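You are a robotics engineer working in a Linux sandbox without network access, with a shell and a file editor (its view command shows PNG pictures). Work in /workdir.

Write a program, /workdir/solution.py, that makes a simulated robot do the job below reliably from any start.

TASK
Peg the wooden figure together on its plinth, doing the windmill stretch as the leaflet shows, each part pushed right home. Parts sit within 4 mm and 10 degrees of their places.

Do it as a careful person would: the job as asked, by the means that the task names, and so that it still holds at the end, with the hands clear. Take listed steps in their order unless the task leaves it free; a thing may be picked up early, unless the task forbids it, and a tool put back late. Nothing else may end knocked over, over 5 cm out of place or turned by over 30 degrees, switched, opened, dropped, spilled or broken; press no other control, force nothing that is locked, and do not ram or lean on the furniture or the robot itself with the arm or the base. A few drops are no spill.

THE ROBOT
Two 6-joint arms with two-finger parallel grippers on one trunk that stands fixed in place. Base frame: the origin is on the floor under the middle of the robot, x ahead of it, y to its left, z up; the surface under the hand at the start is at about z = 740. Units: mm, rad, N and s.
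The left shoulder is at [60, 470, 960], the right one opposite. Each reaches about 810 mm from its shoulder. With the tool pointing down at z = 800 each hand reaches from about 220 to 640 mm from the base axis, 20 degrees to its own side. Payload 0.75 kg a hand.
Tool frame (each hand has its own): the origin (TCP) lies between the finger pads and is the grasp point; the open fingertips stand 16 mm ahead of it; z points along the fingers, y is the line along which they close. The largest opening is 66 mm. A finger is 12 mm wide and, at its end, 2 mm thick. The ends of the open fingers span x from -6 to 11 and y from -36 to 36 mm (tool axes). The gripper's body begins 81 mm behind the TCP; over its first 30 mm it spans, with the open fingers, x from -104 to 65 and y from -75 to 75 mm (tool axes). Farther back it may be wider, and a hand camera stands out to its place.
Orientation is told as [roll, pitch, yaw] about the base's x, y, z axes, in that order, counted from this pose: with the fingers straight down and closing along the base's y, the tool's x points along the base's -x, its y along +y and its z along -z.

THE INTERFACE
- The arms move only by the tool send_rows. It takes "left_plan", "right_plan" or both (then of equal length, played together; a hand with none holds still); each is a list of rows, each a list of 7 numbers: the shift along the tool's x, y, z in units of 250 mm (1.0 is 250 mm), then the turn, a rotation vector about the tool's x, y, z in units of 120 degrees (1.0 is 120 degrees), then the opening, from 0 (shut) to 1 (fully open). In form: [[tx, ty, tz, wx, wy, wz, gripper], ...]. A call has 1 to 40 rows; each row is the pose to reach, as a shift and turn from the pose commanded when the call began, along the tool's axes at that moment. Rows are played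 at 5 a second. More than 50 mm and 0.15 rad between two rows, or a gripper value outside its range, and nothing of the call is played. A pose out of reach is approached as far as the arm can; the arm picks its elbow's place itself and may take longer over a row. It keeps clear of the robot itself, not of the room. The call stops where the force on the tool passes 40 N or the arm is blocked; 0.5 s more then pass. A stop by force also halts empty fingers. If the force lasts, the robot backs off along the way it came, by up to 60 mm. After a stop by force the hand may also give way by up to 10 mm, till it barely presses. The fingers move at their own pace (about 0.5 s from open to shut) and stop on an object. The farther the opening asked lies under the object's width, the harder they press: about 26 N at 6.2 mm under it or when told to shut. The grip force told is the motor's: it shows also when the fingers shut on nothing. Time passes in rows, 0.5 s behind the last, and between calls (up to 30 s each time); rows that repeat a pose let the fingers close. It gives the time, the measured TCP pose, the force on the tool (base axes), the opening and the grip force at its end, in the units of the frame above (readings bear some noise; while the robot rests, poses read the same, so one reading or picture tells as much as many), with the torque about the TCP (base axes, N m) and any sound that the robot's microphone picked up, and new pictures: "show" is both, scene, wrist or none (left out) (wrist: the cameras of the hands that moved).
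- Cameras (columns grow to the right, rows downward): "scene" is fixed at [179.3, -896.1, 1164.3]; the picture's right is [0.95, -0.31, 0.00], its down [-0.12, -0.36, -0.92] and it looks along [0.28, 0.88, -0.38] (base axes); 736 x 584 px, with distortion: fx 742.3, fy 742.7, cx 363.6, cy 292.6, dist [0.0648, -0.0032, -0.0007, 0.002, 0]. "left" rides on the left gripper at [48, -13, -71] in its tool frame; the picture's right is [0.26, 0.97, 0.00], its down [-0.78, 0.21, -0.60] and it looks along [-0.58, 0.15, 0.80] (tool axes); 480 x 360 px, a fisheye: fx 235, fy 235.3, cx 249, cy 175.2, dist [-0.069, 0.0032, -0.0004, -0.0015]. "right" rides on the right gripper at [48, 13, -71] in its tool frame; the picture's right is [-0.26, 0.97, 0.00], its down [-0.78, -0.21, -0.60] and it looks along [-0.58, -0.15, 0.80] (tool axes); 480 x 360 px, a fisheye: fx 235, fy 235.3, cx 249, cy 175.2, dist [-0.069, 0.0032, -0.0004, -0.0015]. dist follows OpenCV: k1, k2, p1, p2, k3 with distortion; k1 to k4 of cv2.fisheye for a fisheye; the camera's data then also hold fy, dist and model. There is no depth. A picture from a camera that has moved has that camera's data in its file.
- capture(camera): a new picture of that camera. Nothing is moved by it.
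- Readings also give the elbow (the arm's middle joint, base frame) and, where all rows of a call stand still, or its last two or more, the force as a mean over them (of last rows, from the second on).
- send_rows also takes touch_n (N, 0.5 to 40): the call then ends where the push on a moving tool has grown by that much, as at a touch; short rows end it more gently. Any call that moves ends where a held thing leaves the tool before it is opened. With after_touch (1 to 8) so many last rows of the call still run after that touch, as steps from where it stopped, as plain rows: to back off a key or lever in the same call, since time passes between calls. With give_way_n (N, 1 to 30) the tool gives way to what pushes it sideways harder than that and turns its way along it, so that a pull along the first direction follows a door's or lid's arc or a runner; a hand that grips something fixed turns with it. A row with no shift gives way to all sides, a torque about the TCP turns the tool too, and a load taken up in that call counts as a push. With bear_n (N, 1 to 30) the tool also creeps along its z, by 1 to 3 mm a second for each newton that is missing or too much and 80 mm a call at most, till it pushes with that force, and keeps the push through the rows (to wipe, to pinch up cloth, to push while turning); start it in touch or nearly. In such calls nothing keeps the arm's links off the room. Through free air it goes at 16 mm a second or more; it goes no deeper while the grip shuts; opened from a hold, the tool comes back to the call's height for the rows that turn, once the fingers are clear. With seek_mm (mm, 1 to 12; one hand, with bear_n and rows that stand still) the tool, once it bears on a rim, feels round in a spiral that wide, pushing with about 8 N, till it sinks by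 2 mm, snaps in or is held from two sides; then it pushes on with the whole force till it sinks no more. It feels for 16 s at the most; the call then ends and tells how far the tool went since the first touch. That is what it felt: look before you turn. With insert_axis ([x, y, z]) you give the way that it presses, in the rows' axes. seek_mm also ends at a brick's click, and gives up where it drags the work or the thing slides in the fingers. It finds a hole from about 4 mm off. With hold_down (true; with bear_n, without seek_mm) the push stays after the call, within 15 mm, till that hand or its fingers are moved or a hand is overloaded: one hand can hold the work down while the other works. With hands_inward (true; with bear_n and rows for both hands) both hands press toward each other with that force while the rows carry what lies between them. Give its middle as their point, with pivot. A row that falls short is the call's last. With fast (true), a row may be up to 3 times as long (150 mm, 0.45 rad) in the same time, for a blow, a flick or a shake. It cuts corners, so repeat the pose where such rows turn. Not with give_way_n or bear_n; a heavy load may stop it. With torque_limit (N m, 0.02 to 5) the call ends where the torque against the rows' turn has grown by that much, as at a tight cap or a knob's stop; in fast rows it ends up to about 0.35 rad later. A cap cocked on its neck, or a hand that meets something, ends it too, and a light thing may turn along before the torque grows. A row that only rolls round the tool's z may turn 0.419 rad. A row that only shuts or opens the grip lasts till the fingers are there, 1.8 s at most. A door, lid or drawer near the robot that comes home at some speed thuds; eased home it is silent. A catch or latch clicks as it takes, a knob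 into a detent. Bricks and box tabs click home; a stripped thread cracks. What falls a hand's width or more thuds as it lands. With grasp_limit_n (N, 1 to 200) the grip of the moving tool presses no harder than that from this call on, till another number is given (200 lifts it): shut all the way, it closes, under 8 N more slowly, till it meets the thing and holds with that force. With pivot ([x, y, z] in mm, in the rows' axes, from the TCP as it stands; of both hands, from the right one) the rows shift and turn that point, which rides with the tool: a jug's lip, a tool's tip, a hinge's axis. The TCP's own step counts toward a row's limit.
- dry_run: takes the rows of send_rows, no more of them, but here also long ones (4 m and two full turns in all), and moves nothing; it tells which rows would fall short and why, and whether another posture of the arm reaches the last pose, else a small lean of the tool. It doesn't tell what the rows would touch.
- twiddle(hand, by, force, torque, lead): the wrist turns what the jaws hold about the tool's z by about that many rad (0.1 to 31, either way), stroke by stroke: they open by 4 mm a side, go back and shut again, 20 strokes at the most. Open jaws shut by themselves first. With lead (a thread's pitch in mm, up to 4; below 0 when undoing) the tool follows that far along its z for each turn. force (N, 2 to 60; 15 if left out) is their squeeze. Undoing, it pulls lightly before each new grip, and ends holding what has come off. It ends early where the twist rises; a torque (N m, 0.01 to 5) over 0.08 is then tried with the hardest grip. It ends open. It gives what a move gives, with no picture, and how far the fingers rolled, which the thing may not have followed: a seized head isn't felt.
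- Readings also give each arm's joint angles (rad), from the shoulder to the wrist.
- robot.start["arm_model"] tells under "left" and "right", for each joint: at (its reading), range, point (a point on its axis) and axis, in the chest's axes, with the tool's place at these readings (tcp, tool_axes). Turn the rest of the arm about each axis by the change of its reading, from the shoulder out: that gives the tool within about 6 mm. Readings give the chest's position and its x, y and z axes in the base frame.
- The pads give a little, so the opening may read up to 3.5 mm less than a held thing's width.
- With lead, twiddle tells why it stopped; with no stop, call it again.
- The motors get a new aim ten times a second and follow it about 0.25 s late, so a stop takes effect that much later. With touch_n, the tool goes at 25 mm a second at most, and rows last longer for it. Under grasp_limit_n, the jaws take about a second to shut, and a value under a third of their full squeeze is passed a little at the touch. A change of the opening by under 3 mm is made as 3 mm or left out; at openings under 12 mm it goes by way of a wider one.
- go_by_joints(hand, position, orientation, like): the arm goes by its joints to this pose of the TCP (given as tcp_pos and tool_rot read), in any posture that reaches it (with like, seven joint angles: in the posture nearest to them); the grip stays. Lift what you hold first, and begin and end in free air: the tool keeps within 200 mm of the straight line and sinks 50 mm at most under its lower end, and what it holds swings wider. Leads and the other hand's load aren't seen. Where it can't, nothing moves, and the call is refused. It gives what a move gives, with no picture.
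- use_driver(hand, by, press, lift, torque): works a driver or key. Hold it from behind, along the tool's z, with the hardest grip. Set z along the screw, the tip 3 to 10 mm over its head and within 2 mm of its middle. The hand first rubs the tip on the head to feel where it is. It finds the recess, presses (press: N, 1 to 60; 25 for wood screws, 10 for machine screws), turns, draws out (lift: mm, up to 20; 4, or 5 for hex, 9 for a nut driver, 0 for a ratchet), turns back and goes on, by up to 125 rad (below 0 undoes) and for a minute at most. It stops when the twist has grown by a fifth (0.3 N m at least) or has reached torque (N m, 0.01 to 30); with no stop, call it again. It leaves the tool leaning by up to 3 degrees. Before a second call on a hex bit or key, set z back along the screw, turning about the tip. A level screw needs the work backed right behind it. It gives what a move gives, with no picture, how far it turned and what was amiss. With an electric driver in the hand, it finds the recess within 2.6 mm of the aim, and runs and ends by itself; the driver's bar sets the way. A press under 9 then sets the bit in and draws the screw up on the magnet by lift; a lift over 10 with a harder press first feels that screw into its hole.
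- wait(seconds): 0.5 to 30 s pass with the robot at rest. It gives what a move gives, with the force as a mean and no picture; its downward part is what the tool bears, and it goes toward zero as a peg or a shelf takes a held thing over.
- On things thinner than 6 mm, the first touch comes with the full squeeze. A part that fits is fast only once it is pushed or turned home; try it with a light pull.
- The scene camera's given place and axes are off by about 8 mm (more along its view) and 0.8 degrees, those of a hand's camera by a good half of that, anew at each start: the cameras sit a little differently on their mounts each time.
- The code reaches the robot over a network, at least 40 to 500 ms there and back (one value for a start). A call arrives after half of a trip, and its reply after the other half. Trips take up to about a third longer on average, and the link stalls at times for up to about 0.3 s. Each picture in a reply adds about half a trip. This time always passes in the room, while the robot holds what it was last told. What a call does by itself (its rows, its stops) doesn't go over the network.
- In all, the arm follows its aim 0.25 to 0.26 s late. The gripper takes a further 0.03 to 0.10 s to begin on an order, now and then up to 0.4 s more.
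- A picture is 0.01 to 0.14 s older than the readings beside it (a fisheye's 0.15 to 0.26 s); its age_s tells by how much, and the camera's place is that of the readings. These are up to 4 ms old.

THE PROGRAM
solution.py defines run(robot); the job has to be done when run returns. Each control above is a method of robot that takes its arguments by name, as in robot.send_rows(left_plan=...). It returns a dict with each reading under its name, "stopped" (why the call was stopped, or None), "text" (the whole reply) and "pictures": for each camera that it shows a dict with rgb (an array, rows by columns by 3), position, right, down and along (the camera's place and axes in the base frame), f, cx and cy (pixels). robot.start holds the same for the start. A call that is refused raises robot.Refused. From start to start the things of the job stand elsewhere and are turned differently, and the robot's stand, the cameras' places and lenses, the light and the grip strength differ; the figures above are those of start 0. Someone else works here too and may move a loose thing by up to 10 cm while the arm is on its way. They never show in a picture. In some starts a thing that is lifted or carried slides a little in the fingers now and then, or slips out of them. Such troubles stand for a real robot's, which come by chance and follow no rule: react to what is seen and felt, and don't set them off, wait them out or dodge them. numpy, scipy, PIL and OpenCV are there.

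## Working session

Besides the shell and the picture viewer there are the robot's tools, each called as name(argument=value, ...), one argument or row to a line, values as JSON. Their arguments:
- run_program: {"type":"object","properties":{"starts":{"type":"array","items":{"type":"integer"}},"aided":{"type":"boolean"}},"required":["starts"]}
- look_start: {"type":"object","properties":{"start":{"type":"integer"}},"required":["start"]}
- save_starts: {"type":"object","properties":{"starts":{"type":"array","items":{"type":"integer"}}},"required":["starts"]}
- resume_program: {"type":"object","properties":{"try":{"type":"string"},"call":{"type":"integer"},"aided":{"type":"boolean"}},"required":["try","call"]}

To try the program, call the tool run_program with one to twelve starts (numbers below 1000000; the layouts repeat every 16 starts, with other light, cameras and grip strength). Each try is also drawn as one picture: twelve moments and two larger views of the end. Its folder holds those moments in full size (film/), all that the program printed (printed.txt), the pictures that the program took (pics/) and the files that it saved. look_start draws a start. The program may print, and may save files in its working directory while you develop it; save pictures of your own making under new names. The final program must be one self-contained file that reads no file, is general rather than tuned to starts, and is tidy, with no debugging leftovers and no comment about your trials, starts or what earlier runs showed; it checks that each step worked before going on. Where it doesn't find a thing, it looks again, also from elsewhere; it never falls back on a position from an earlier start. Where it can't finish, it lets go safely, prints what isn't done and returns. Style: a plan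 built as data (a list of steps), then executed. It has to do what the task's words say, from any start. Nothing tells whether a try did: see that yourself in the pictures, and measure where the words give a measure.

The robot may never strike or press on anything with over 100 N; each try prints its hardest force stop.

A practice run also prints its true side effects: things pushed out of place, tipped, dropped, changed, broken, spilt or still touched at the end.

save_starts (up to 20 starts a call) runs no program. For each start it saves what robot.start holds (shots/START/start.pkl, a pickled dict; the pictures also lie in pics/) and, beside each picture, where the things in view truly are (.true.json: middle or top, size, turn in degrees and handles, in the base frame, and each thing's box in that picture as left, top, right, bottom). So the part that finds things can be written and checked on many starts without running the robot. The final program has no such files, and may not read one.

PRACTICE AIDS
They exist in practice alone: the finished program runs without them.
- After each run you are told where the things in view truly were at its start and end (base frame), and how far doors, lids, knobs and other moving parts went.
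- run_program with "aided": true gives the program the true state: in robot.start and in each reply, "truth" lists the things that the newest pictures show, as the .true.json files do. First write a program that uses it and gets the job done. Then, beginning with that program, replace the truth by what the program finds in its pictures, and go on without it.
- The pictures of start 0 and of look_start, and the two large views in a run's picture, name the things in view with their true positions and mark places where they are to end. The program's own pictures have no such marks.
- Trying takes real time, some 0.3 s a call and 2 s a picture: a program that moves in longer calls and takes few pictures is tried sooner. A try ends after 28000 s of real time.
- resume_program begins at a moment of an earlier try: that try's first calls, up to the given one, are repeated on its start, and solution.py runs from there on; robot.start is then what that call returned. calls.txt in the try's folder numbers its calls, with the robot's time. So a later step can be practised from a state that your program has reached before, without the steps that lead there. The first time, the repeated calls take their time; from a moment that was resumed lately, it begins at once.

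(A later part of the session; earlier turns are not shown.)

View /workdir/view/sc0.png

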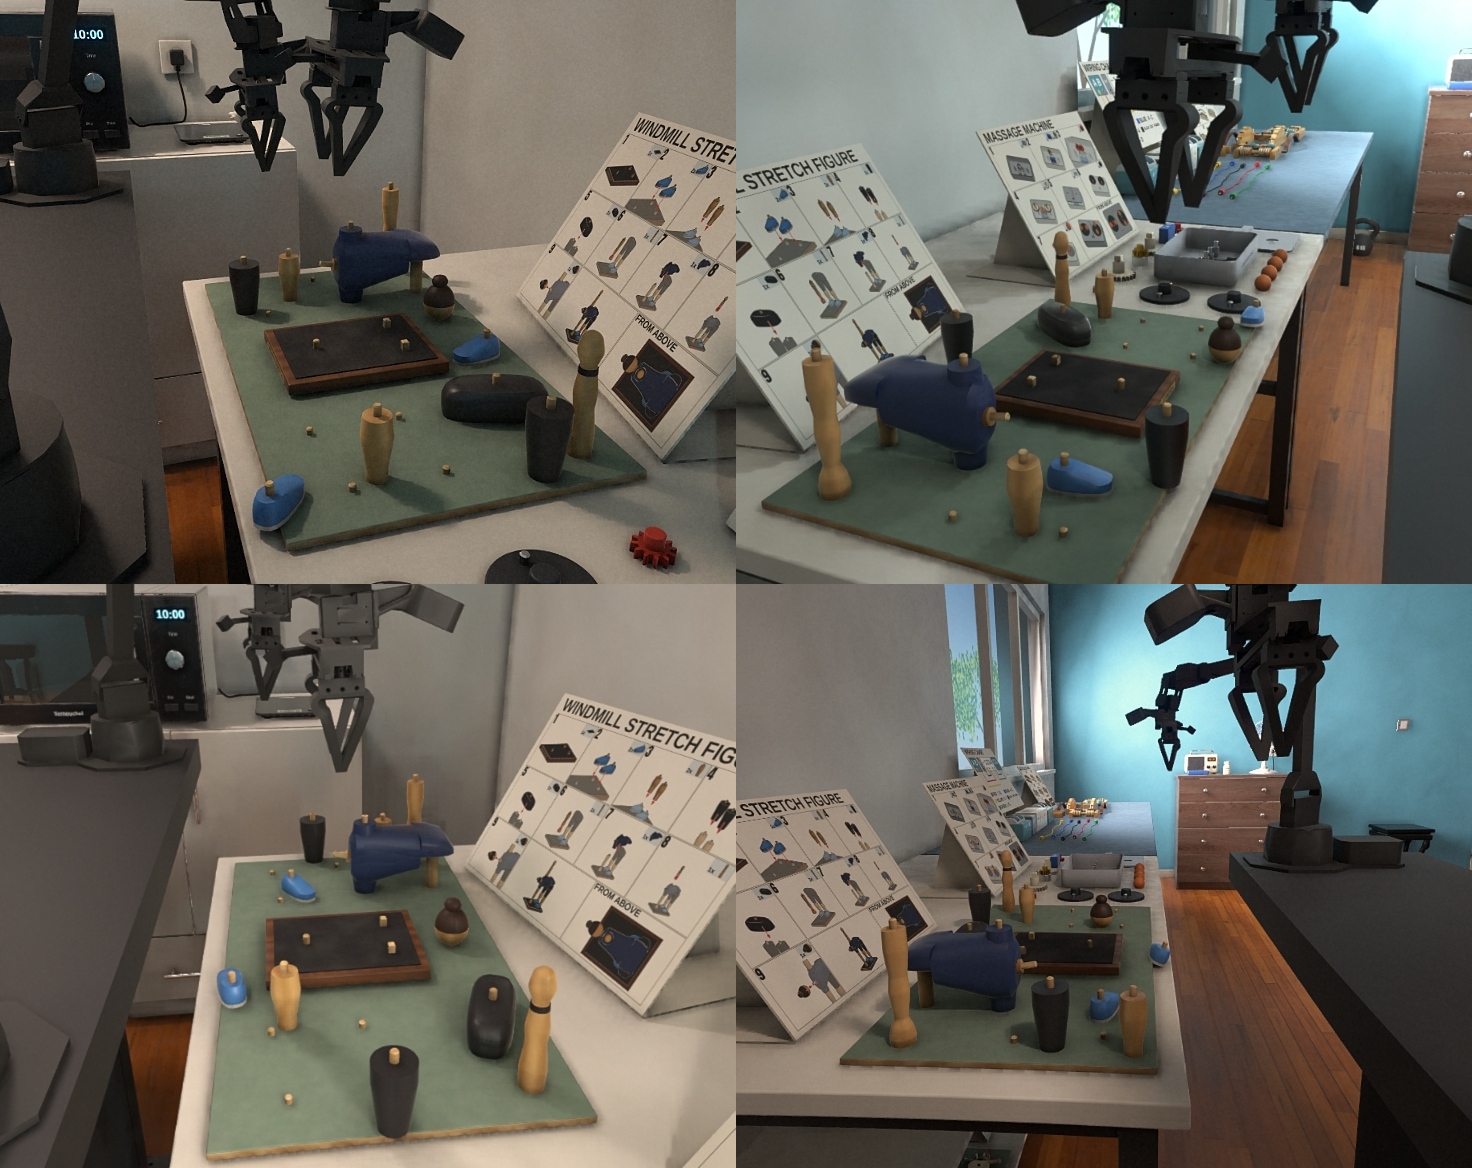

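```bash
cd /workdir; cat > tools/summ.py <<'E'
import json,pickle,numpy as np
from PIL import Image
def truth(s):
    seen={}
    for c in ['scene','left','right']:
        d=json.load(open(f'/workdir/shots/{s}/pics/000_{c}.true.json'))
        for t in d['things']:
            seen[(t['name'],tuple(t['centre']))]=t
    return list(seen.values())
if __name__=='__main__':
  for s in range(16):
    st=pickle.load(open(f'shots/{s}/start.pkl','rb'))
    print('==',s,'scene',st['pictures']['scene']['position'],st['pictures']['scene']['rgb'].shape,st['pictures']['scene']['f'],'L',st['left_tcp_pos'],'R',st['right_tcp_pos'],st['chest position'], st['pictures']['left']['f'],st['pictures']['left']['cx'],st['pictures']['left']['cy'])
    T=truth(s)
    b=[t for t in T if t['name']=='pegged arm'][0]
    o=np.array(b['centre'])-[140,265,0]
    print('  origin',o[:2])
    out=[]
    for t in T:
        if 'kneading' in t['name']: continue
        c=np.array(t['centre'])
        out.append('%s(%d,%d,y%d%s)'%(t['name'].replace('figure ',''),*(c-o)[:2],t['yaw'],',TILT%d'%t['tilt'] if t['tilt'] else ''))
    print('   ',' '.join(out))
E
python3 tools/summ.py
```

```text
== 0 scene [ 179.3 -896.1 1164.3] (584, 736, 3) 742.3 L [345.3, 77.2, 963.7] R [376.6, -181.0, 1010.4] [-0.1, 0.0, 960.0] 235.0 249.0 175.2
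  origin [ 410. -125.]
    toy shoe(142,-47,y-78) toy shoe(-142,-253,y139) shin(-34,201,y-172) shin(-49,-239,y-10) thigh(-101,175,y-121) thigh(100,-277,y-13) hip block(106,-166,y163) pegged arm(140,265,y-90) trunk(88,175,y-90) wristband arm(150,-255,y-90) head(145,77,y58) weighted plinth(0,0,y-90) kit board(25,0,y-90) leaflet(351,-93,y-99)
== 1 scene [ 197.3  576.2 1149.8] (584, 736, 3) 720.2 L [332.7, 121.0, 1051.4] R [298.7, -191.0, 1095.0] [0.0, 0.1, 959.9] 235.0 249.0 175.2
  origin [ 510. -125.]
    toy shoe(-70,176,y-77) toy shoe(-137,-312,y177,TILT13) shin(-52,249,y134) shin(78,-253,y146) thigh(-141,134,y-180) thigh(182,-10,y75) hip block(107,-166,y-36) pegged arm(140,265,y-90) trunk(88,175,y-90) wristband arm(150,-255,y-90) head(-130,-157,y-76) weighted plinth(0,0,y-90) kit board(25,0,y-90)
== 2 scene [ 345.  -912.4 1203.2] (584, 736, 3) 694.6 L [333.4, 119.5, 1025.5] R [402.1, -272.7, 1034.4] [0.1, 0.1, 960.0] 235.0 249.0 175.2
  origin [ 410. -175.]
    toy shoe(-49,171,y36) toy shoe(-134,-68,y-169) shin(93,285,y5) shin(-73,-136,y165) thigh(-18,293,y145) thigh(14,-290,y-139) hip block(139,-164,y-111) pegged arm(140,265,y-90) trunk(88,175,y-90) wristband arm(150,-255,y-90) head(139,9,y129) weighted plinth(0,0,y-90) kit board(25,0,y-90) leaflet(357,63,y-78)
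== 3 scene [ 381.   686.8 1071.9] (584, 736, 3) 533.0 L [260.7, 127.0, 1074.2] R [314.9, -730.2, 1039.9] [0.1, 0.0, 960.2] 235.0 249.0 175.2
  origin [ 510. -125.]
    toy shoe(-82,181,y-14) toy shoe(-159,-13,y-1,TILT23) shin(-119,273,y-72) shin(94,-179,y-64) thigh(-29,265,y-171) thigh(176,-148,y35) hip block(158,-28,y90) pegged arm(140,265,y-90) trunk(88,175,y-90) wristband arm(150,-255,y-90) head(-52,-156,y-66) massage knob(-119,-615,y90) massage knob(-119,-555,y90) massage knob(-119,-675,y90) massage knob(-119,-495,y90) machine housing(1,-585,y-90)
== 4 scene [ 107.2 -872.7 1194.5] (584, 736, 3) 650.2 L [353.6, 684.6, 1028.1] R [378.7, -177.5, 997.9] [0.0, 0.1, 960.0] 235.0 249.0 175.2
  origin [ 460. -125.]
    toy shoe(-140,26,y147) toy shoe(65,-207,y-137) shin(-48,176,y-161) shin(-55,-190,y-155) thigh(76,271,y-96) thigh(90,-292,y-88) hip block(163,-47,y-87) pegged arm(140,265,y-90) trunk(88,175,y-90) wristband arm(150,-255,y-90) head(80,-126,y169) weighted plinth(0,0,y-90) kit board(25,0,y-90)
== 5 scene [ 177.9  806.4 1247.1] (584, 736, 3) 644.3 L [355.9, 220.7, 1060.1] R [342.1, -90.2, 1029.3] [0.1, -0.1, 960.1] 235.0 249.0 175.2
  origin [460.  25.]
    toy shoe(-53,214,y-93) toy shoe(192,-312,y-88,TILT26) shin(-134,-18,y120) shin(-99,-313,y3) thigh(-58,142,y-27) thigh(47,-235,y115) hip block(131,-149,y85) pegged arm(140,265,y-90) trunk(88,175,y-90) wristband arm(150,-255,y-90) head(-140,47,y15) weighted plinth(0,0,y-90) kit board(25,0,y-90)
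== 6 scene [  47.7 -770.  1117.3] (584, 736, 3) 702.8 L [356.1, 219.6, 1037.8] R [320.0, -151.5, 1016.8] [0.0, -0.1, 960.1] 235.0 249.0 175.2
  origin [510. -75.]
    toy shoe(-141,316,y167,TILT14) toy shoe(-68,-191,y167) shin(-51,217,y25) shin(-138,6,y-132) thigh(73,296,y97) thigh(-142,-221,y124) hip block(169,-135,y-94) pegged arm(140,265,y-90) trunk(88,175,y-90) wristband arm(150,-255,y-90) head(-140,-140,y-137) weighted plinth(0,0,y-90) kit board(25,0,y-90)
== 7 scene [ -374.4 -1159.9  1470.1] (584, 736, 3) 770.5 L [319.6, 151.1, 1022.9] R [325.8, -718.0, 1035.6] [-0.2, -0.0, 960.1] 235.0 249.0 175.2
  origin [460. -75.]
    toy shoe(-82,289,y37) toy shoe(100,-257,y-174) shin(-81,218,y56) shin(-52,-131,y-30) thigh(-103,155,y-5) thigh(242,-274,y-104,TILT53) hip block(153,-52,y-99) pegged arm(140,265,y-90) trunk(88,175,y-90) wristband arm(150,-255,y-90) head(-105,-269,y30) massage knob(-119,-675,y90) massage knob(-119,-615,y90) massage knob(-119,-555,y90) machine housing(1,-585,y-90) massage knob(-119,-495,y90)
== 8 scene [ 226.8  938.2 1345.7] (584, 736, 3) 770.5 L [352.1, 36.6, 1000.2] R [251.4, -773.4, 1001.1] [0.2, -0.1, 960.1] 235.0 249.0 175.2
  origin [ 460. -175.]
    toy shoe(-17,-160,y42) toy shoe(-132,-239,y110) shin(-107,283,y-46) shin(-99,-168,y-69) thigh(2,288,y-156) thigh(-35,-237,y147) hip block(155,-147,y-84) pegged arm(140,265,y-90) trunk(88,175,y-90) wristband arm(150,-255,y-90) head(64,-123,y-74) massage knob(-119,-615,y90) massage knob(-119,-555,y90) massage knob(-119,-675,y90) massage knob(-119,-495,y90) machine housing(1,-585,y-90)
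== 9 scene [  73.   639.1 1197.6] (584, 736, 3) 597.9 L [280.0, 74.0, 1068.7] R [296.6, -743.8, 976.9] [0.0, -0.0, 960.1] 235.0 249.0 175.2
  origin [460. -75.]
    toy shoe(-137,-31,y-172) toy shoe(63,-131,y146) shin(-131,190,y-3) shin(134,80,y-5) thigh(26,292,y13) thigh(167,-30,y55) hip block(140,-145,y-90) pegged arm(140,265,y-90) trunk(-22,144,y86,TILT29) wristband arm(150,-255,y-90) head(101,-282,y86) massage knob(-119,-675,y90) massage knob(-119,-615,y90) massage knob(-119,-555,y90) massage knob(-119,-495,y90) machine housing(1,-585,y-90)
== 10 scene [ 263.7 1050.5 1324.8] (584, 736, 3) 770.5 L [361.4, 210.7, 1041.3] R [329.8, -128.6, 1006.2] [0.1, 0.0, 960.0] 235.0 249.0 175.2
  origin [460. -75.]
    toy shoe(-135,126,y73) toy shoe(-58,-219,y5) shin(-34,271,y-46) shin(74,-298,y-87) thigh(65,277,y-98) thigh(-122,-248,y38) hip block(123,-153,y175) pegged arm(140,265,y-90) trunk(88,175,y-90) wristband arm(150,-255,y-90) head(-44,141,y-52) weighted plinth(0,0,y-90) kit board(25,0,y-90)
== 11 scene [ 248.4 -879.1 1246.7] (584, 736, 3) 580.9 L [382.9, 632.4, 953.2] R [422.6, -288.7, 1019.2] [0.1, 0.0, 959.9] 235.0 249.0 175.2
  origin [ 410. -175.]
    toy shoe(-20,273,y174) toy shoe(76,-249,y-61) shin(-131,-72,y-169) shin(-9,-110,y-38) thigh(239,264,y-86,TILT84) thigh(-143,-143,y-88) hip block(140,-145,y-90) pegged arm(140,265,y-90) trunk(88,175,y-90) wristband arm(150,-255,y-90) head(-53,-168,y95) weighted plinth(0,0,y-90) kit board(25,0,y-90) leaflet(332,-50,y-92) idler gear(135,-385,y-90)
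== 12 scene [-109.6 -997.  1092.8] (584, 736, 3) 770.5 L [332.5, 121.5, 1017.0] R [327.5, -718.6, 1070.8] [0.0, -0.2, 960.1] 235.0 249.0 175.2
  origin [460. -75.]
    toy shoe(131,10,y-169) toy shoe(85,-281,y174) shin(73,298,y-160) shin(-22,-134,y13) thigh(186,208,y77) thigh(-140,-76,y-16) hip block(140,-145,y-90) pegged arm(140,265,y-90) trunk(28,142,y86,TILT29) wristband arm(150,-255,y-90) head(-141,10,y-14) massage knob(-119,-675,y90) massage knob(-119,-615,y90) massage knob(-119,-555,y90) weighted plinth(0,0,y-90) machine housing(1,-585,y-90)
== 13 scene [  -63.2 -1161.6  1335. ] (584, 736, 3) 770.5 L [347.4, 70.5, 1016.2] R [354.7, -277.3, 1094.4] [0.1, -0.1, 960.1] 235.0 249.0 175.2
  origin [ 410. -175.]
    toy shoe(164,62,y18) toy shoe(5,-301,y18) shin(207,283,y37) shin(2,-226,y-138) thigh(-60,316,y78) thigh(72,-280,y-160) hip block(171,-159,y75) pegged arm(140,265,y-90) trunk(88,175,y-90) wristband arm(150,-255,y-90) head(-142,-192,y67) weighted plinth(0,0,y-90) kit board(25,0,y-90)
== 14 scene [ 219.2  696.9 1144.6] (584, 736, 3) 725.4 L [319.4, 152.9, 1056.1] R [331.0, -125.5, 993.6] [0.3, 0.2, 960.0] 235.0 249.0 175.2
  origin [ 410. -125.]
    toy shoe(186,16,y155) toy shoe(-133,-277,y13) shin(-43,290,y112) shin(52,-188,y-81) thigh(68,275,y-25) thigh(-36,-367,y-7,TILT84) hip block(135,-130,y-2) pegged arm(140,265,y-90) trunk(29,159,y84,TILT29) wristband arm(150,-255,y-90) head(-98,128,y-52) weighted plinth(0,0,y-90) kit board(25,0,y-90)
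== 15 scene [ 170.7 -925.8 1162.5] (584, 736, 3) 737.9 L [334.0, 118.6, 1040.3] R [374.8, -184.0, 1016.4] [0.1, -0.0, 960.0] 235.0 249.0 175.2
  origin [ 460. -125.]
    toy shoe(-100,219,y5) toy shoe(-37,-292,y-2) shin(-25,157,y-92) shin(-129,-43,y-113) thigh(191,262,y-89) thigh(-55,-115,y-163) hip block(76,-149,y87) pegged arm(140,265,y-90) trunk(88,175,y-90) wristband arm(150,-255,y-90) head(163,-2,y-10) weighted plinth(0,0,y-90) kit board(25,0,y-90)
```

View /workdir/view/sc1.png

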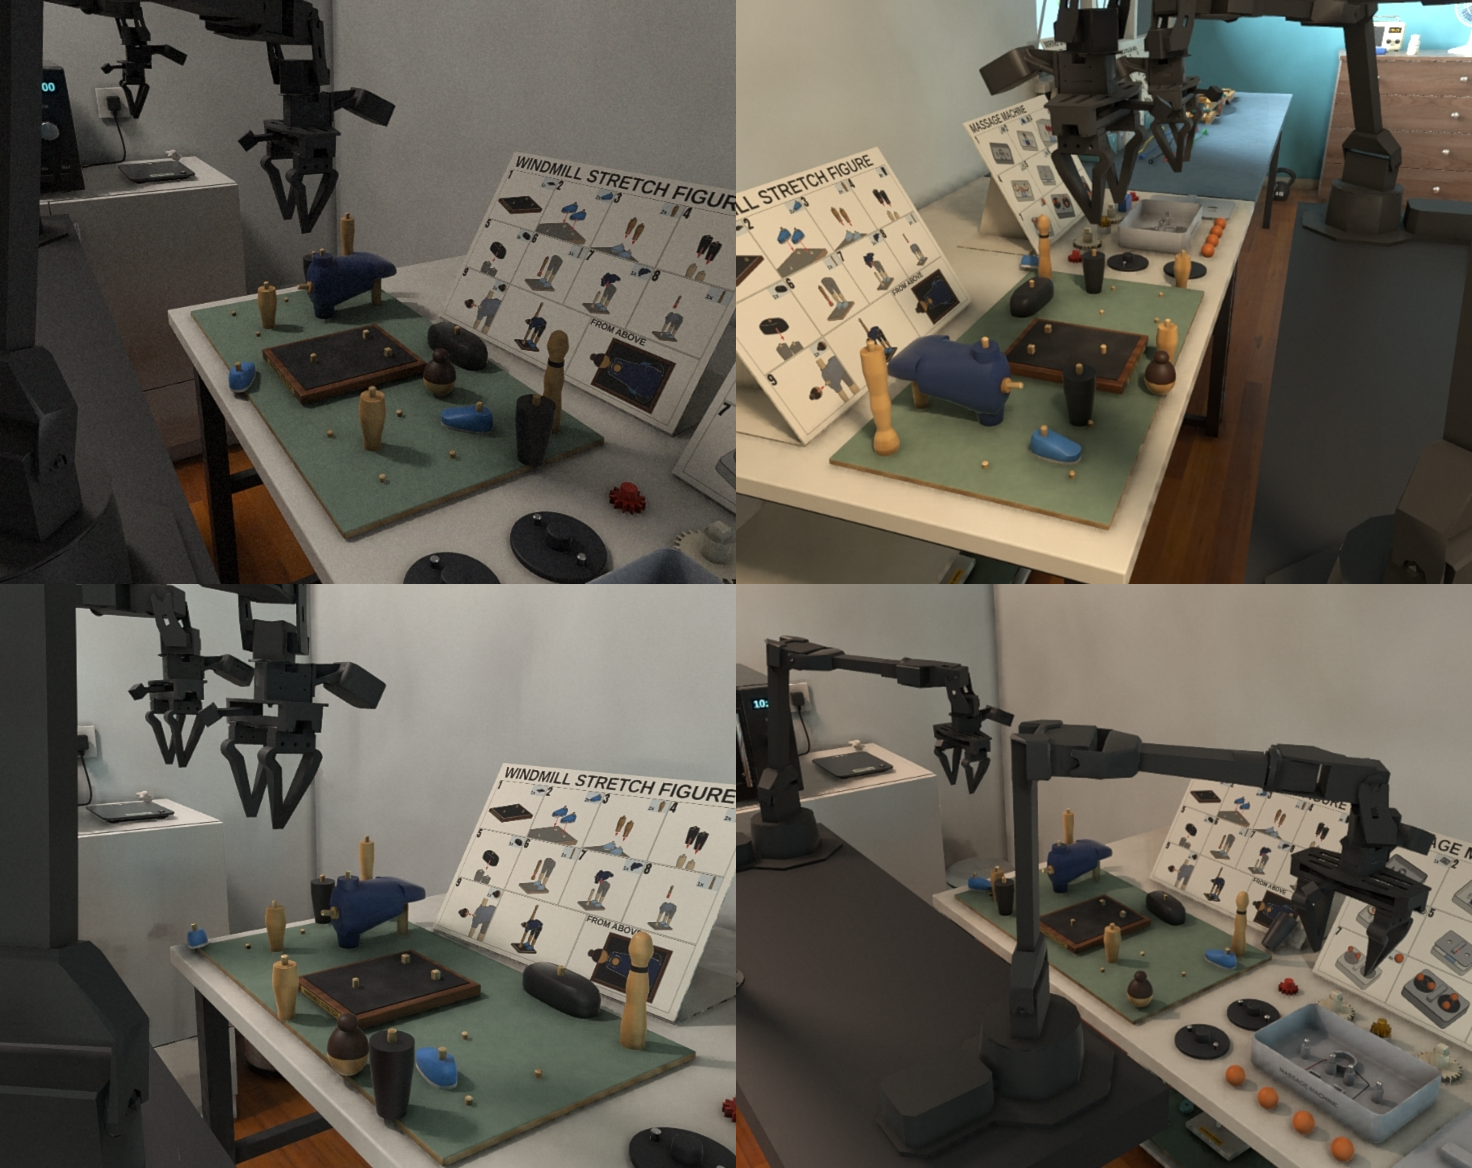

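View /workdir/view/sc2.png

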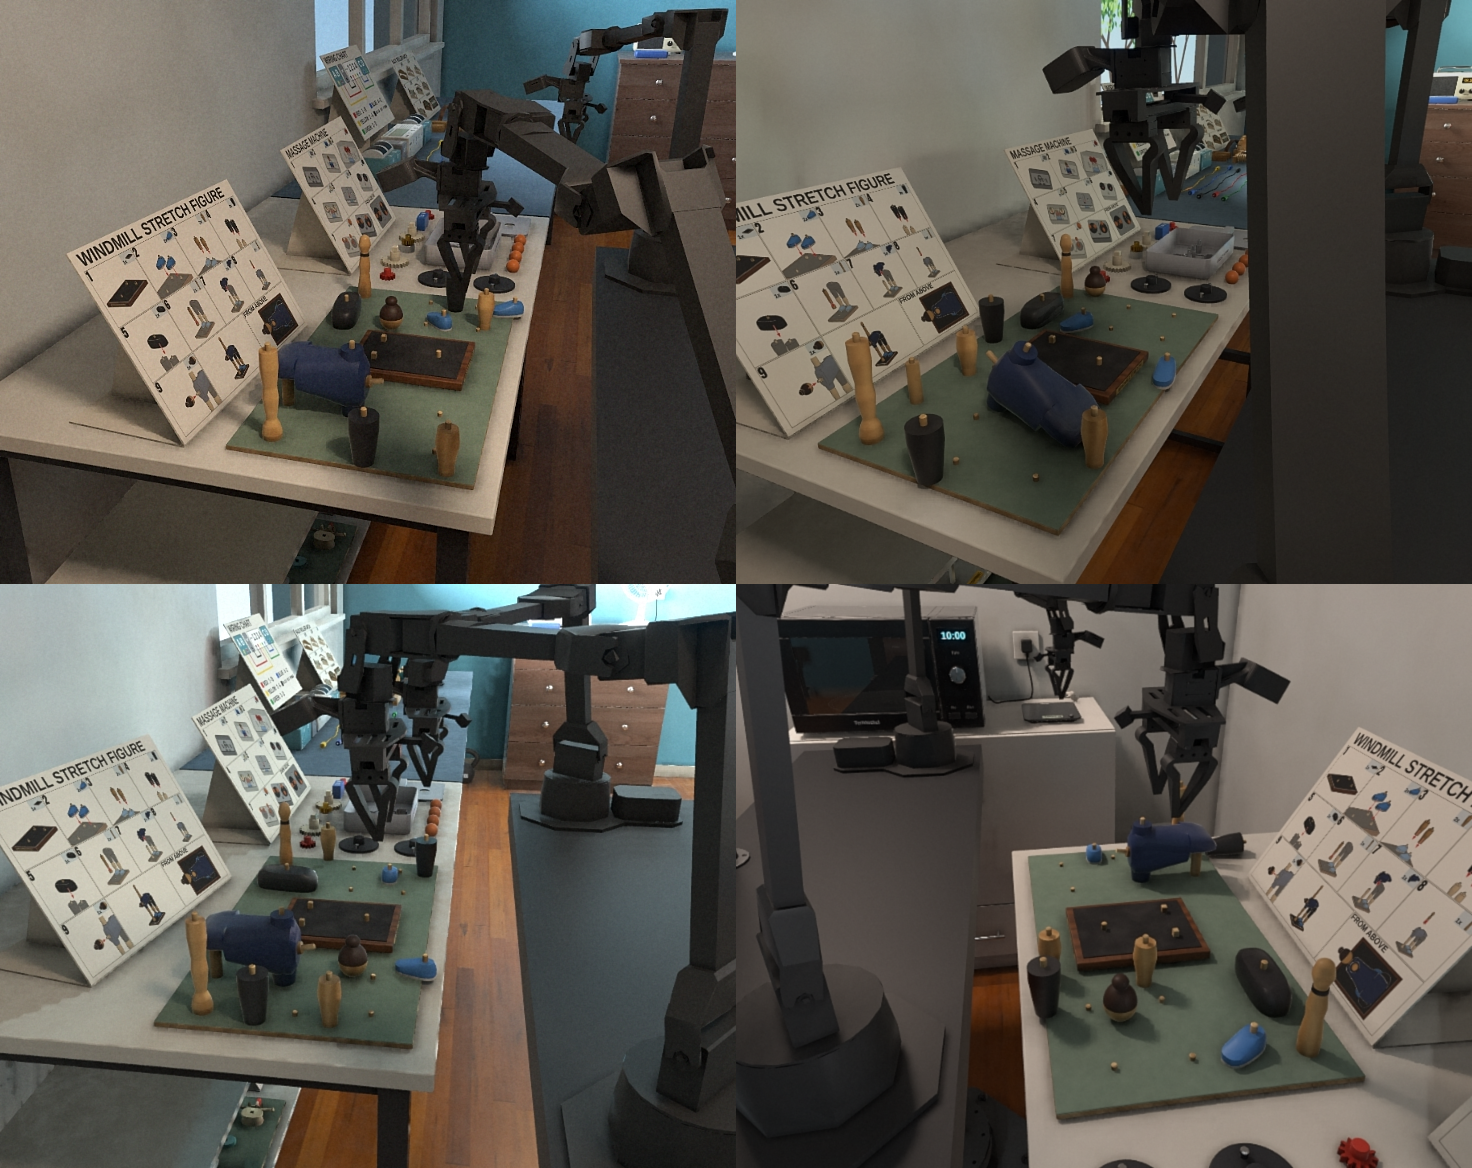

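View /workdir/view/sc3.png

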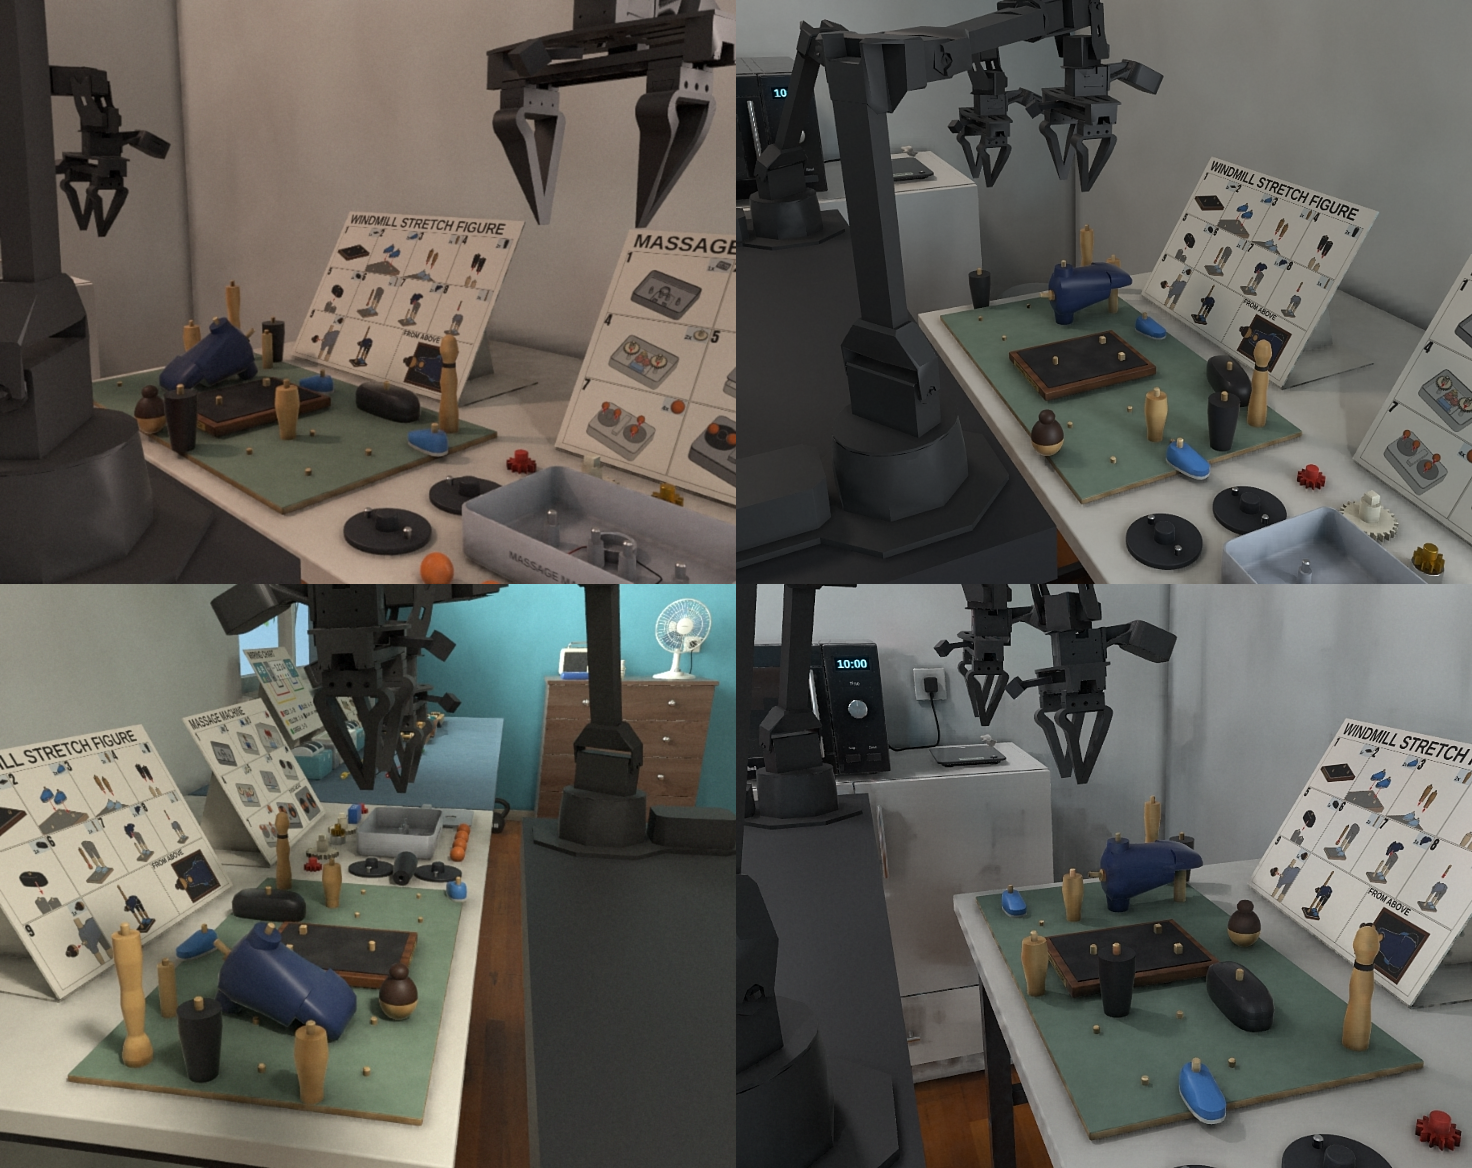

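```bash
cd /workdir
cat > solution.py <<'E'
import numpy as np, os, sys, pickle
from scipy.spatial.transform import Rotation as Rot
R0=np.diag([-1.,1,-1])
def rpy2R(r): return Rot.from_euler('xyz',r).as_matrix()@R0
def run(robot):
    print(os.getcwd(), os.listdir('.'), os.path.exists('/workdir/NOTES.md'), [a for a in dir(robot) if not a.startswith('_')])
    st=robot.start
    h='right'
    cmd=[np.array(st[h+'_tcp_pos']),rpy2R(st[h+'_tool_rot'])]
    def move(p,R,g=1.0,show='wrist'):
        p0,Ra=cmd
        d=Ra.T@(np.array(p)-p0); w=Rot.from_matrix(Ra.T@R).as_rotvec()
        n=int(max(1,np.ceil(np.linalg.norm(d)/25),np.ceil(np.linalg.norm(w)/0.1)))
        rows=[list(d*k/n/250)+list(w*k/n/np.radians(120))+[g] for k in range(1,n+1)]
        rows+= [rows[-1]]*2
        r=robot.send_rows(**{h+'_plan':rows},show=show)
        cmd[:]=[np.array(p,float),R]
        print('CMD',p,'\n',r['text'])
        return r
    c=np.array([761.,-218,873]); a=np.radians(-9)
    fw=np.array([np.cos(a),np.sin(a),0]); lf=np.array([-np.sin(a),np.cos(a),0])
    up=fw*0.57+np.array([0,0,.82]); nrm=-fw*.82+np.array([0,0,.57])
    R=rpy2R([0,-0.45,0.0])
    move([480,-218,1020],R,show='both')
    for v in (70,-10,-70):
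      for u in (140,50,-50,-140)[::1 if v!=-10 else -1]:
        p=c+lf*u+up*v+nrm*(70 if v>-50 else 90)+np.array([0,0,-10 if v>-50 else 15])
        if v<-50 and u<-100: continue
        r=move(p,R)
    print({k:v for k,v in r.items() if k not in('pictures','text')})
E
```

```text
(no output)
```

run_program(
  starts=[0],
  aided=true,
)

```text
start 0: the program ran to its end; ended at 27 s after 12 calls; force stops 0; side effects: none; picture: runs/003_start0/film.png
truly, at the start (base frame, mm): toy shoe middle [552.0, -172.0, 766.0], turned -78.0 degrees; toy shoe middle [268.0, -378.0, 766.0], turned 139.0 degrees; figure shin middle [376.0, 76.0, 787.0], turned -172.0 degrees; figure shin middle [361.0, -364.0, 787.0], turned -10.0 degrees; figure thigh middle [309.0, 50.0, 789.0], turned -121.0 degrees; figure thigh middle [510.0, -402.0, 789.0], turned -13.0 degrees; hip block middle [516.0, -291.0, 771.0], turned 163.0 degrees; pegged arm middle [550.0, 140.0, 821.0], turned -90.0 degrees; figure trunk middle [498.0, 50.0, 807.0], turned -90.0 degrees; wristband arm middle [560.0, -380.0, 813.0], turned -90.0 degrees; figure head middle [555.0, -48.0, 780.0], turned 58.0 degrees; weighted plinth middle [410.0, -125.0, 763.0], turned -90.0 degrees; figure kit board middle [435.0, -125.0, 778.0], turned -90.0 degrees; figure leaflet middle [761.0, -218.0, 873.0], turned -99.0 degrees; kneading disc middle [320.0, -525.0, 751.0], turned -90.0 degrees; kneading disc middle [438.0, -525.0, 751.0], turned -90.0 degrees
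truly, at the end (base frame, mm): toy shoe middle [552.0, -172.0, 766.0], turned -78.0 degrees; toy shoe middle [268.0, -378.0, 766.0], turned 139.0 degrees; figure shin middle [376.0, 76.0, 787.0], turned -172.0 degrees; figure shin middle [361.0, -364.0, 787.0], turned -10.0 degrees; figure thigh middle [309.0, 50.0, 789.0], turned -121.0 degrees; figure thigh middle [510.0, -402.0, 789.0], turned -13.0 degrees; hip block middle [516.0, -291.0, 771.0], turned 163.0 degrees; pegged arm middle [550.0, 140.0, 821.0], turned -90.0 degrees; figure trunk middle [498.0, 50.0, 807.0], turned -90.0 degrees; wristband arm middle [560.0, -380.0, 813.0], turned -90.0 degrees; figure head middle [555.0, -48.0, 780.0], turned 58.0 degrees; idler gear middle [545.0, -510.0, 750.0], turned -90.0 degrees; kneading disc middle [438.0, -525.0, 751.0], turned -90.0 degrees; weighted plinth middle [410.0, -125.0, 763.0], turned -90.0 degrees; figure kit board middle [435.0, -125.0, 778.0], turned -90.0 degrees; figure leaflet middle [761.0, -218.0, 873.0], turned -99.0 degrees
w': [171.0, -423.0, 1240.8], "right joints allow a turn about the tool's z of": [2.443, -3.665], 'chest position': [-0.1, 0.0, 960.0], 'chest axes': [[1.0, 0.0, 0.0], [0.0, 1.0, 0.0], [0.0, 0.0, 1.0]], 'truth': [{'name': 'toy shoe', 'centre': [552.0, -172.0, 766.0], 'size': [30.0, 62.0, 35.0], 'yaw': -78.0, 'tilt': 0, 'foot_top_z': [749.0, 784.0]}, {'name': 'toy shoe', 'centre': [268.0, -378.0, 766.0], 'size': [30.0, 62.0, 35.0], 'yaw': 139.0, 'tilt': 0, 'foot_top_z': [749.0, 784.0]}, {'name': 'figure shin', 'centre': [376.0, 76.0, 787.0], 'size': [31.0, 31.0, 77.0], 'yaw': -172.0, 'tilt': 0, 'foot_top_z': [749.0, 826.0]}, {'name': 'figure shin', 'centre': [361.0, -364.0, 787.0], 'size': [31.0, 31.0, 77.0], 'yaw':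 -10.0, 'tilt': 0, 'foot_top_z': [749.0, 826.0]}, {'name': 'figure thigh', 'centre': [309.0, 50.0, 789.0], 'size': [41.0, 41.0, 81.0], 'yaw': -121.0, 'tilt': 0, 'foot_top_z': [749.0, 830.0]}, {'name': 'figure thigh', 'centre': [510.0, -402.0, 789.0], 'size': [41.0, 41.0, 81.0], 'yaw': -13.0, 'tilt': 0, 'foot_top_z': [749.0, 830.0]}, {'name': 'hip block', 'centre': [516.0, -291.0, 771.0], 'size': [112.0, 48.0, 45.0], 'yaw': 163.0, 'tilt': 0, 'foot_top_z': [749.0, 794.0]}, {'name': 'pegged arm', 'centre': [550.0, 140.0, 821.0], 'size': [27.0, 27.0, 145.0], 'yaw': -90.0, 'tilt': 0, 'foot_top_z': [749.0, 894.0]}, {'name': 'figure trunk', 'centre': [498.0, 50.0, 807.0], 'size': [84.0, 169.0, 117.0], 'yaw': -90.0, 'tilt': 0, 'foot_top_z': [749.0, 866.0]}, {'name': 'wristband arm', 'centre': [560.0, -380.0, 813.0], 'size': [26.0, 26.0, 128.0], 'yaw': -90.0, 'tilt': 0, 'foot_top_z': [749.0, 877.0]}, {'name': 'figure head', 'centre': [555.0, -48.0, 780.0], 'size': [43.0, 43.0, 62.0], 'yaw': 58.0, 'tilt': 0, 'foot_top_z': [749.0, 811.0]}, {'name': 'idler gear', 'centre': [545.0, -510.0, 750.0], 'size': [34.0, 34.0, 21.0], 'yaw': -90.0, 'tilt': 0, 'foot_top_z': [740.0, 761.0]}, {'name': 'kneading disc', 'centre': [438.0, -525.0, 751.0], 'size': [86.0, 86.0, 22.0], 'yaw': -90.0, 'tilt': 0, 'foot_top_z': [740.0, 762.0]}, {'name': 'weighted plinth', 'centre': [410.0, -125.0, 763.0], 'size': [150.0, 190.0, 29.0], 'yaw': -90.0, 'tilt': 0, 'foot_top_z': [749.0, 778.0]}, {'name': 'figure kit board', 'centre': [435.0, -125.0, 778.0], 'size': [600.0, 340.0, 76.0], 'yaw': -90.0, 'tilt': 0, 'foot_top_z': [740.0, 816.0]}, {'name': 'figure leaflet', 'centre': [761.0, -218.0, 873.0], 'size': [420.0, 193.0, 265.0], 'yaw': -99.0, 'tilt': 0, 'foot_top_z': [740.0, 1005.0]}]}
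```

```bash
cd /workdir/runs/003_start0; ls . pics film; head -75 printed.txt | cut -c1-400; cat calls.txt | cut -c1-300 | head -5
```

```text
.:
calls.txt
film
film.png
pics
printed.txt
solution.py

film:
00_0s.png
01_0s.png
02_2s.png
03_2s.png
04_9s.png
05_9s.png
06_16s.png
07_16s.png
08_23s.png
09_23s.png
10_27s.png
11_27s.png

pics:
000_left.json
000_left.png
000_right.json
000_right.png
000_scene.json
000_scene.png
001_right.json
001_right.png
001_scene.json
001_scene.png
002_right.json
002_right.png
003_right.json
003_right.png
004_right.json
004_right.png
006_right.json
006_right.png
007_right.json
007_right.png
008_right.json
008_right.png
010_right.json
010_right.png
011_right.json
011_right.png
012_right.json
012_right.png
014_right.json
014_right.png
015_right.json
015_right.png
/workdir/runs/003_start0 ['.link', 'solution.py', 'printed.txt', 'pics'] True ['Refused', 'start']
CMD [480, -218, 1020] 
 time: 2.1
left_tcp_pos: [345.0, 76.8, 963.6]
left_tool_rot: [0.01, 0.011, 0.0]
left_wrist_force: [-0.2, -0.3, 0.4]
left_mean force: [0.03, -0.04, 0.25]
left_torque: [0.0, 0.0, 0.02]
left_gripper_width: 65.9
left_grip_force: 0.2
left_joint angles: [0.942, 0.476, 0.0, 1.213, 0.003, 1.466, 0.942]
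left_elbow: [172.0, 315.8, 1198.9]
right_tcp_pos: [481.8, -214.5, 1008.9]
right_tool_rot: [-0.014, -0.428, 0.012]
right_wrist_force: [4.3, 2.9, 0.8]
right_mean force: [4.2, 3.25, 1.11]
right_torque: [-0.04, 0.09, 0.0]
right_gripper_width: 65.9
right_grip_force: 0.1
right_joint angles: [0.649, 0.239, 0.0, 1.489, -0.295, 1.089, 0.735]
right_elbow: [163.1, -391.9, 1237.2]
right joints allow a turn about the tool's z of: [2.269, -3.665]
chest position: [-0.1, 0.0, 960.0]
chest axes: [[1.0, 0.0, 0.0], [0.0, 1.0, 0.0], [0.0, 0.0, 1.0]]
CMD [765.61627915 -76.98602918 960.3       ] 
 time: 4.7
left_tcp_pos: [345.0, 76.8, 963.6]
left_tool_rot: [0.01, 0.011, 0.0]
left_wrist_force: [-0.1, -0.2, -0.7]
left_torque: [0.03, -0.05, -0.02]
left_gripper_width: 65.9
left_grip_force: 0.1
left_joint angles: [0.942, 0.476, 0.0, 1.213, 0.003, 1.466, 0.942]
left_elbow: [172.0, 315.8, 1198.9]
right_tcp_pos: [614.0, -150.9, 991.8]
right_tool_rot: [0.002, -0.443, -0.003]
right_wrist_force: [-3.6, -2.5, -0.8]
right_torque: [0.02, -0.09, -0.01]
right_gripper_width: 65.9
right_grip_force: 0.0
right_joint angles: [0.599, 0.977, 0.0, 0.276, -0.244, 1.518, 0.567]
right_elbow: [293.0, -310.8, 1078.1]
right hand out of reach, approached as far as the arm can: row 7 (row 7: the arm is stretched; short by 20.0 mm and 0.0 rad)
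right joints allow a turn about the tool's z of: [2.443, -3.491]
chest position: [-0.1, 0.0, 960.0]
chest axes: [[1.0, 0.0, 0.0], [0.0, 1.0, 0.0], [0.0, 0.0, 1.0]]
CMD [ 751.53717729 -165.87797983  960.3       ] 
 time: 7.0
left_tcp_pos: [345.0, 76.8, 963.6]
left_tool_rot: [0.01, 0.011, 0.0]
left_wrist_force: [0.0, -1.1, 0.2]
left_mean force: [0.04, 0.04, -0.16]
left_torque: [0.01, -0.02, -0.03]
left_gripper_width: 65.9
left_grip_force: 0.1
left_joint angles: [0.942, 0.476, 0.0, 1.213, 0.003, 1.466, 0.942]
left_elbow: [172.0, 315.8, 1198.9]
right_tcp_pos: [601.1, -238.2, 972.5]
right_tool_rot: [-0.007, -0.419, -0.002]
right_wrist_force: [6.8, 3.8, 0.8]
right_mean force: [5.9, 2.67, 0.79]
right_torque: [-0.1, 0.06, -0.02]
right_gripper_width: 65.9
right_grip_force: 0.0
right_joint angles: [0.469, 0.592, 0.0, 1.047, -0.213, 1.138, 0.527]
right_elbow: [253.0, -372.1, 1176.1]
right joints allow a turn about the tool's z of: [2.443, -3.491]
chest position: [-0.1, 0.0, 960.0]
chest axes: [[1.0, 0.0, 0.0], [0.0, 1.0, 0.0], [0.0, 0.0, 1.0]]
CMD [ 735.89373079 -264.64681389  960.3       ] 
 time: 9.5
left_tcp_pos: [345.0, 76.9, 963.6]
left_tool_rot: [0.01, 0.011, 0.0]
left_wrist_force: [0.2, -0.6, 0.1]
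left_mean force: [0.04, -0.23, 0.0]
1 2.1 s send_rows
2 4.7 s send_rows
3 7.0 s send_rows
4 9.5 s send_rows
5 11.7 s send_rows
```

```bash
cd /workdir; cat > tools/mont.py <<'E'
import sys,glob
from PIL import Image, ImageDraw
def mont(files,out,cols=3,scale=1.0,rot=False):
    ims=[Image.open(f).convert('RGB') for f in files]
    if rot: ims=[i.rotate(180) for i in ims]
    w=int(max(i.width for i in ims)*scale);h=int(max(i.height for i in ims)*scale)
    rows=(len(ims)+cols-1)//cols
    M=Image.new('RGB',(w*cols,h*rows))
    for k,(i,f) in enumerate(zip(ims,files)):
        j=i.resize((int(i.width*scale),int(i.height*scale)),Image.LANCZOS)
        ImageDraw.Draw(j).text((3,3),f.split('/')[-1],fill=(255,255,0))
        M.paste(j,((k%cols)*w,(k//cols)*h))
    M.save(out)
if __name__=='__main__':
    out,cols,scale,rot=sys.argv[1:5]
    mont(sys.argv[5:],out,int(cols),float(scale),rot=='1')
E
python3 tools/mont.py view/a.png 3 1 1 runs/003_start0/pics/0{01,02,03,04,06,07,08,10,11,12,14,15}_right.png
```

```text
(no output)
```

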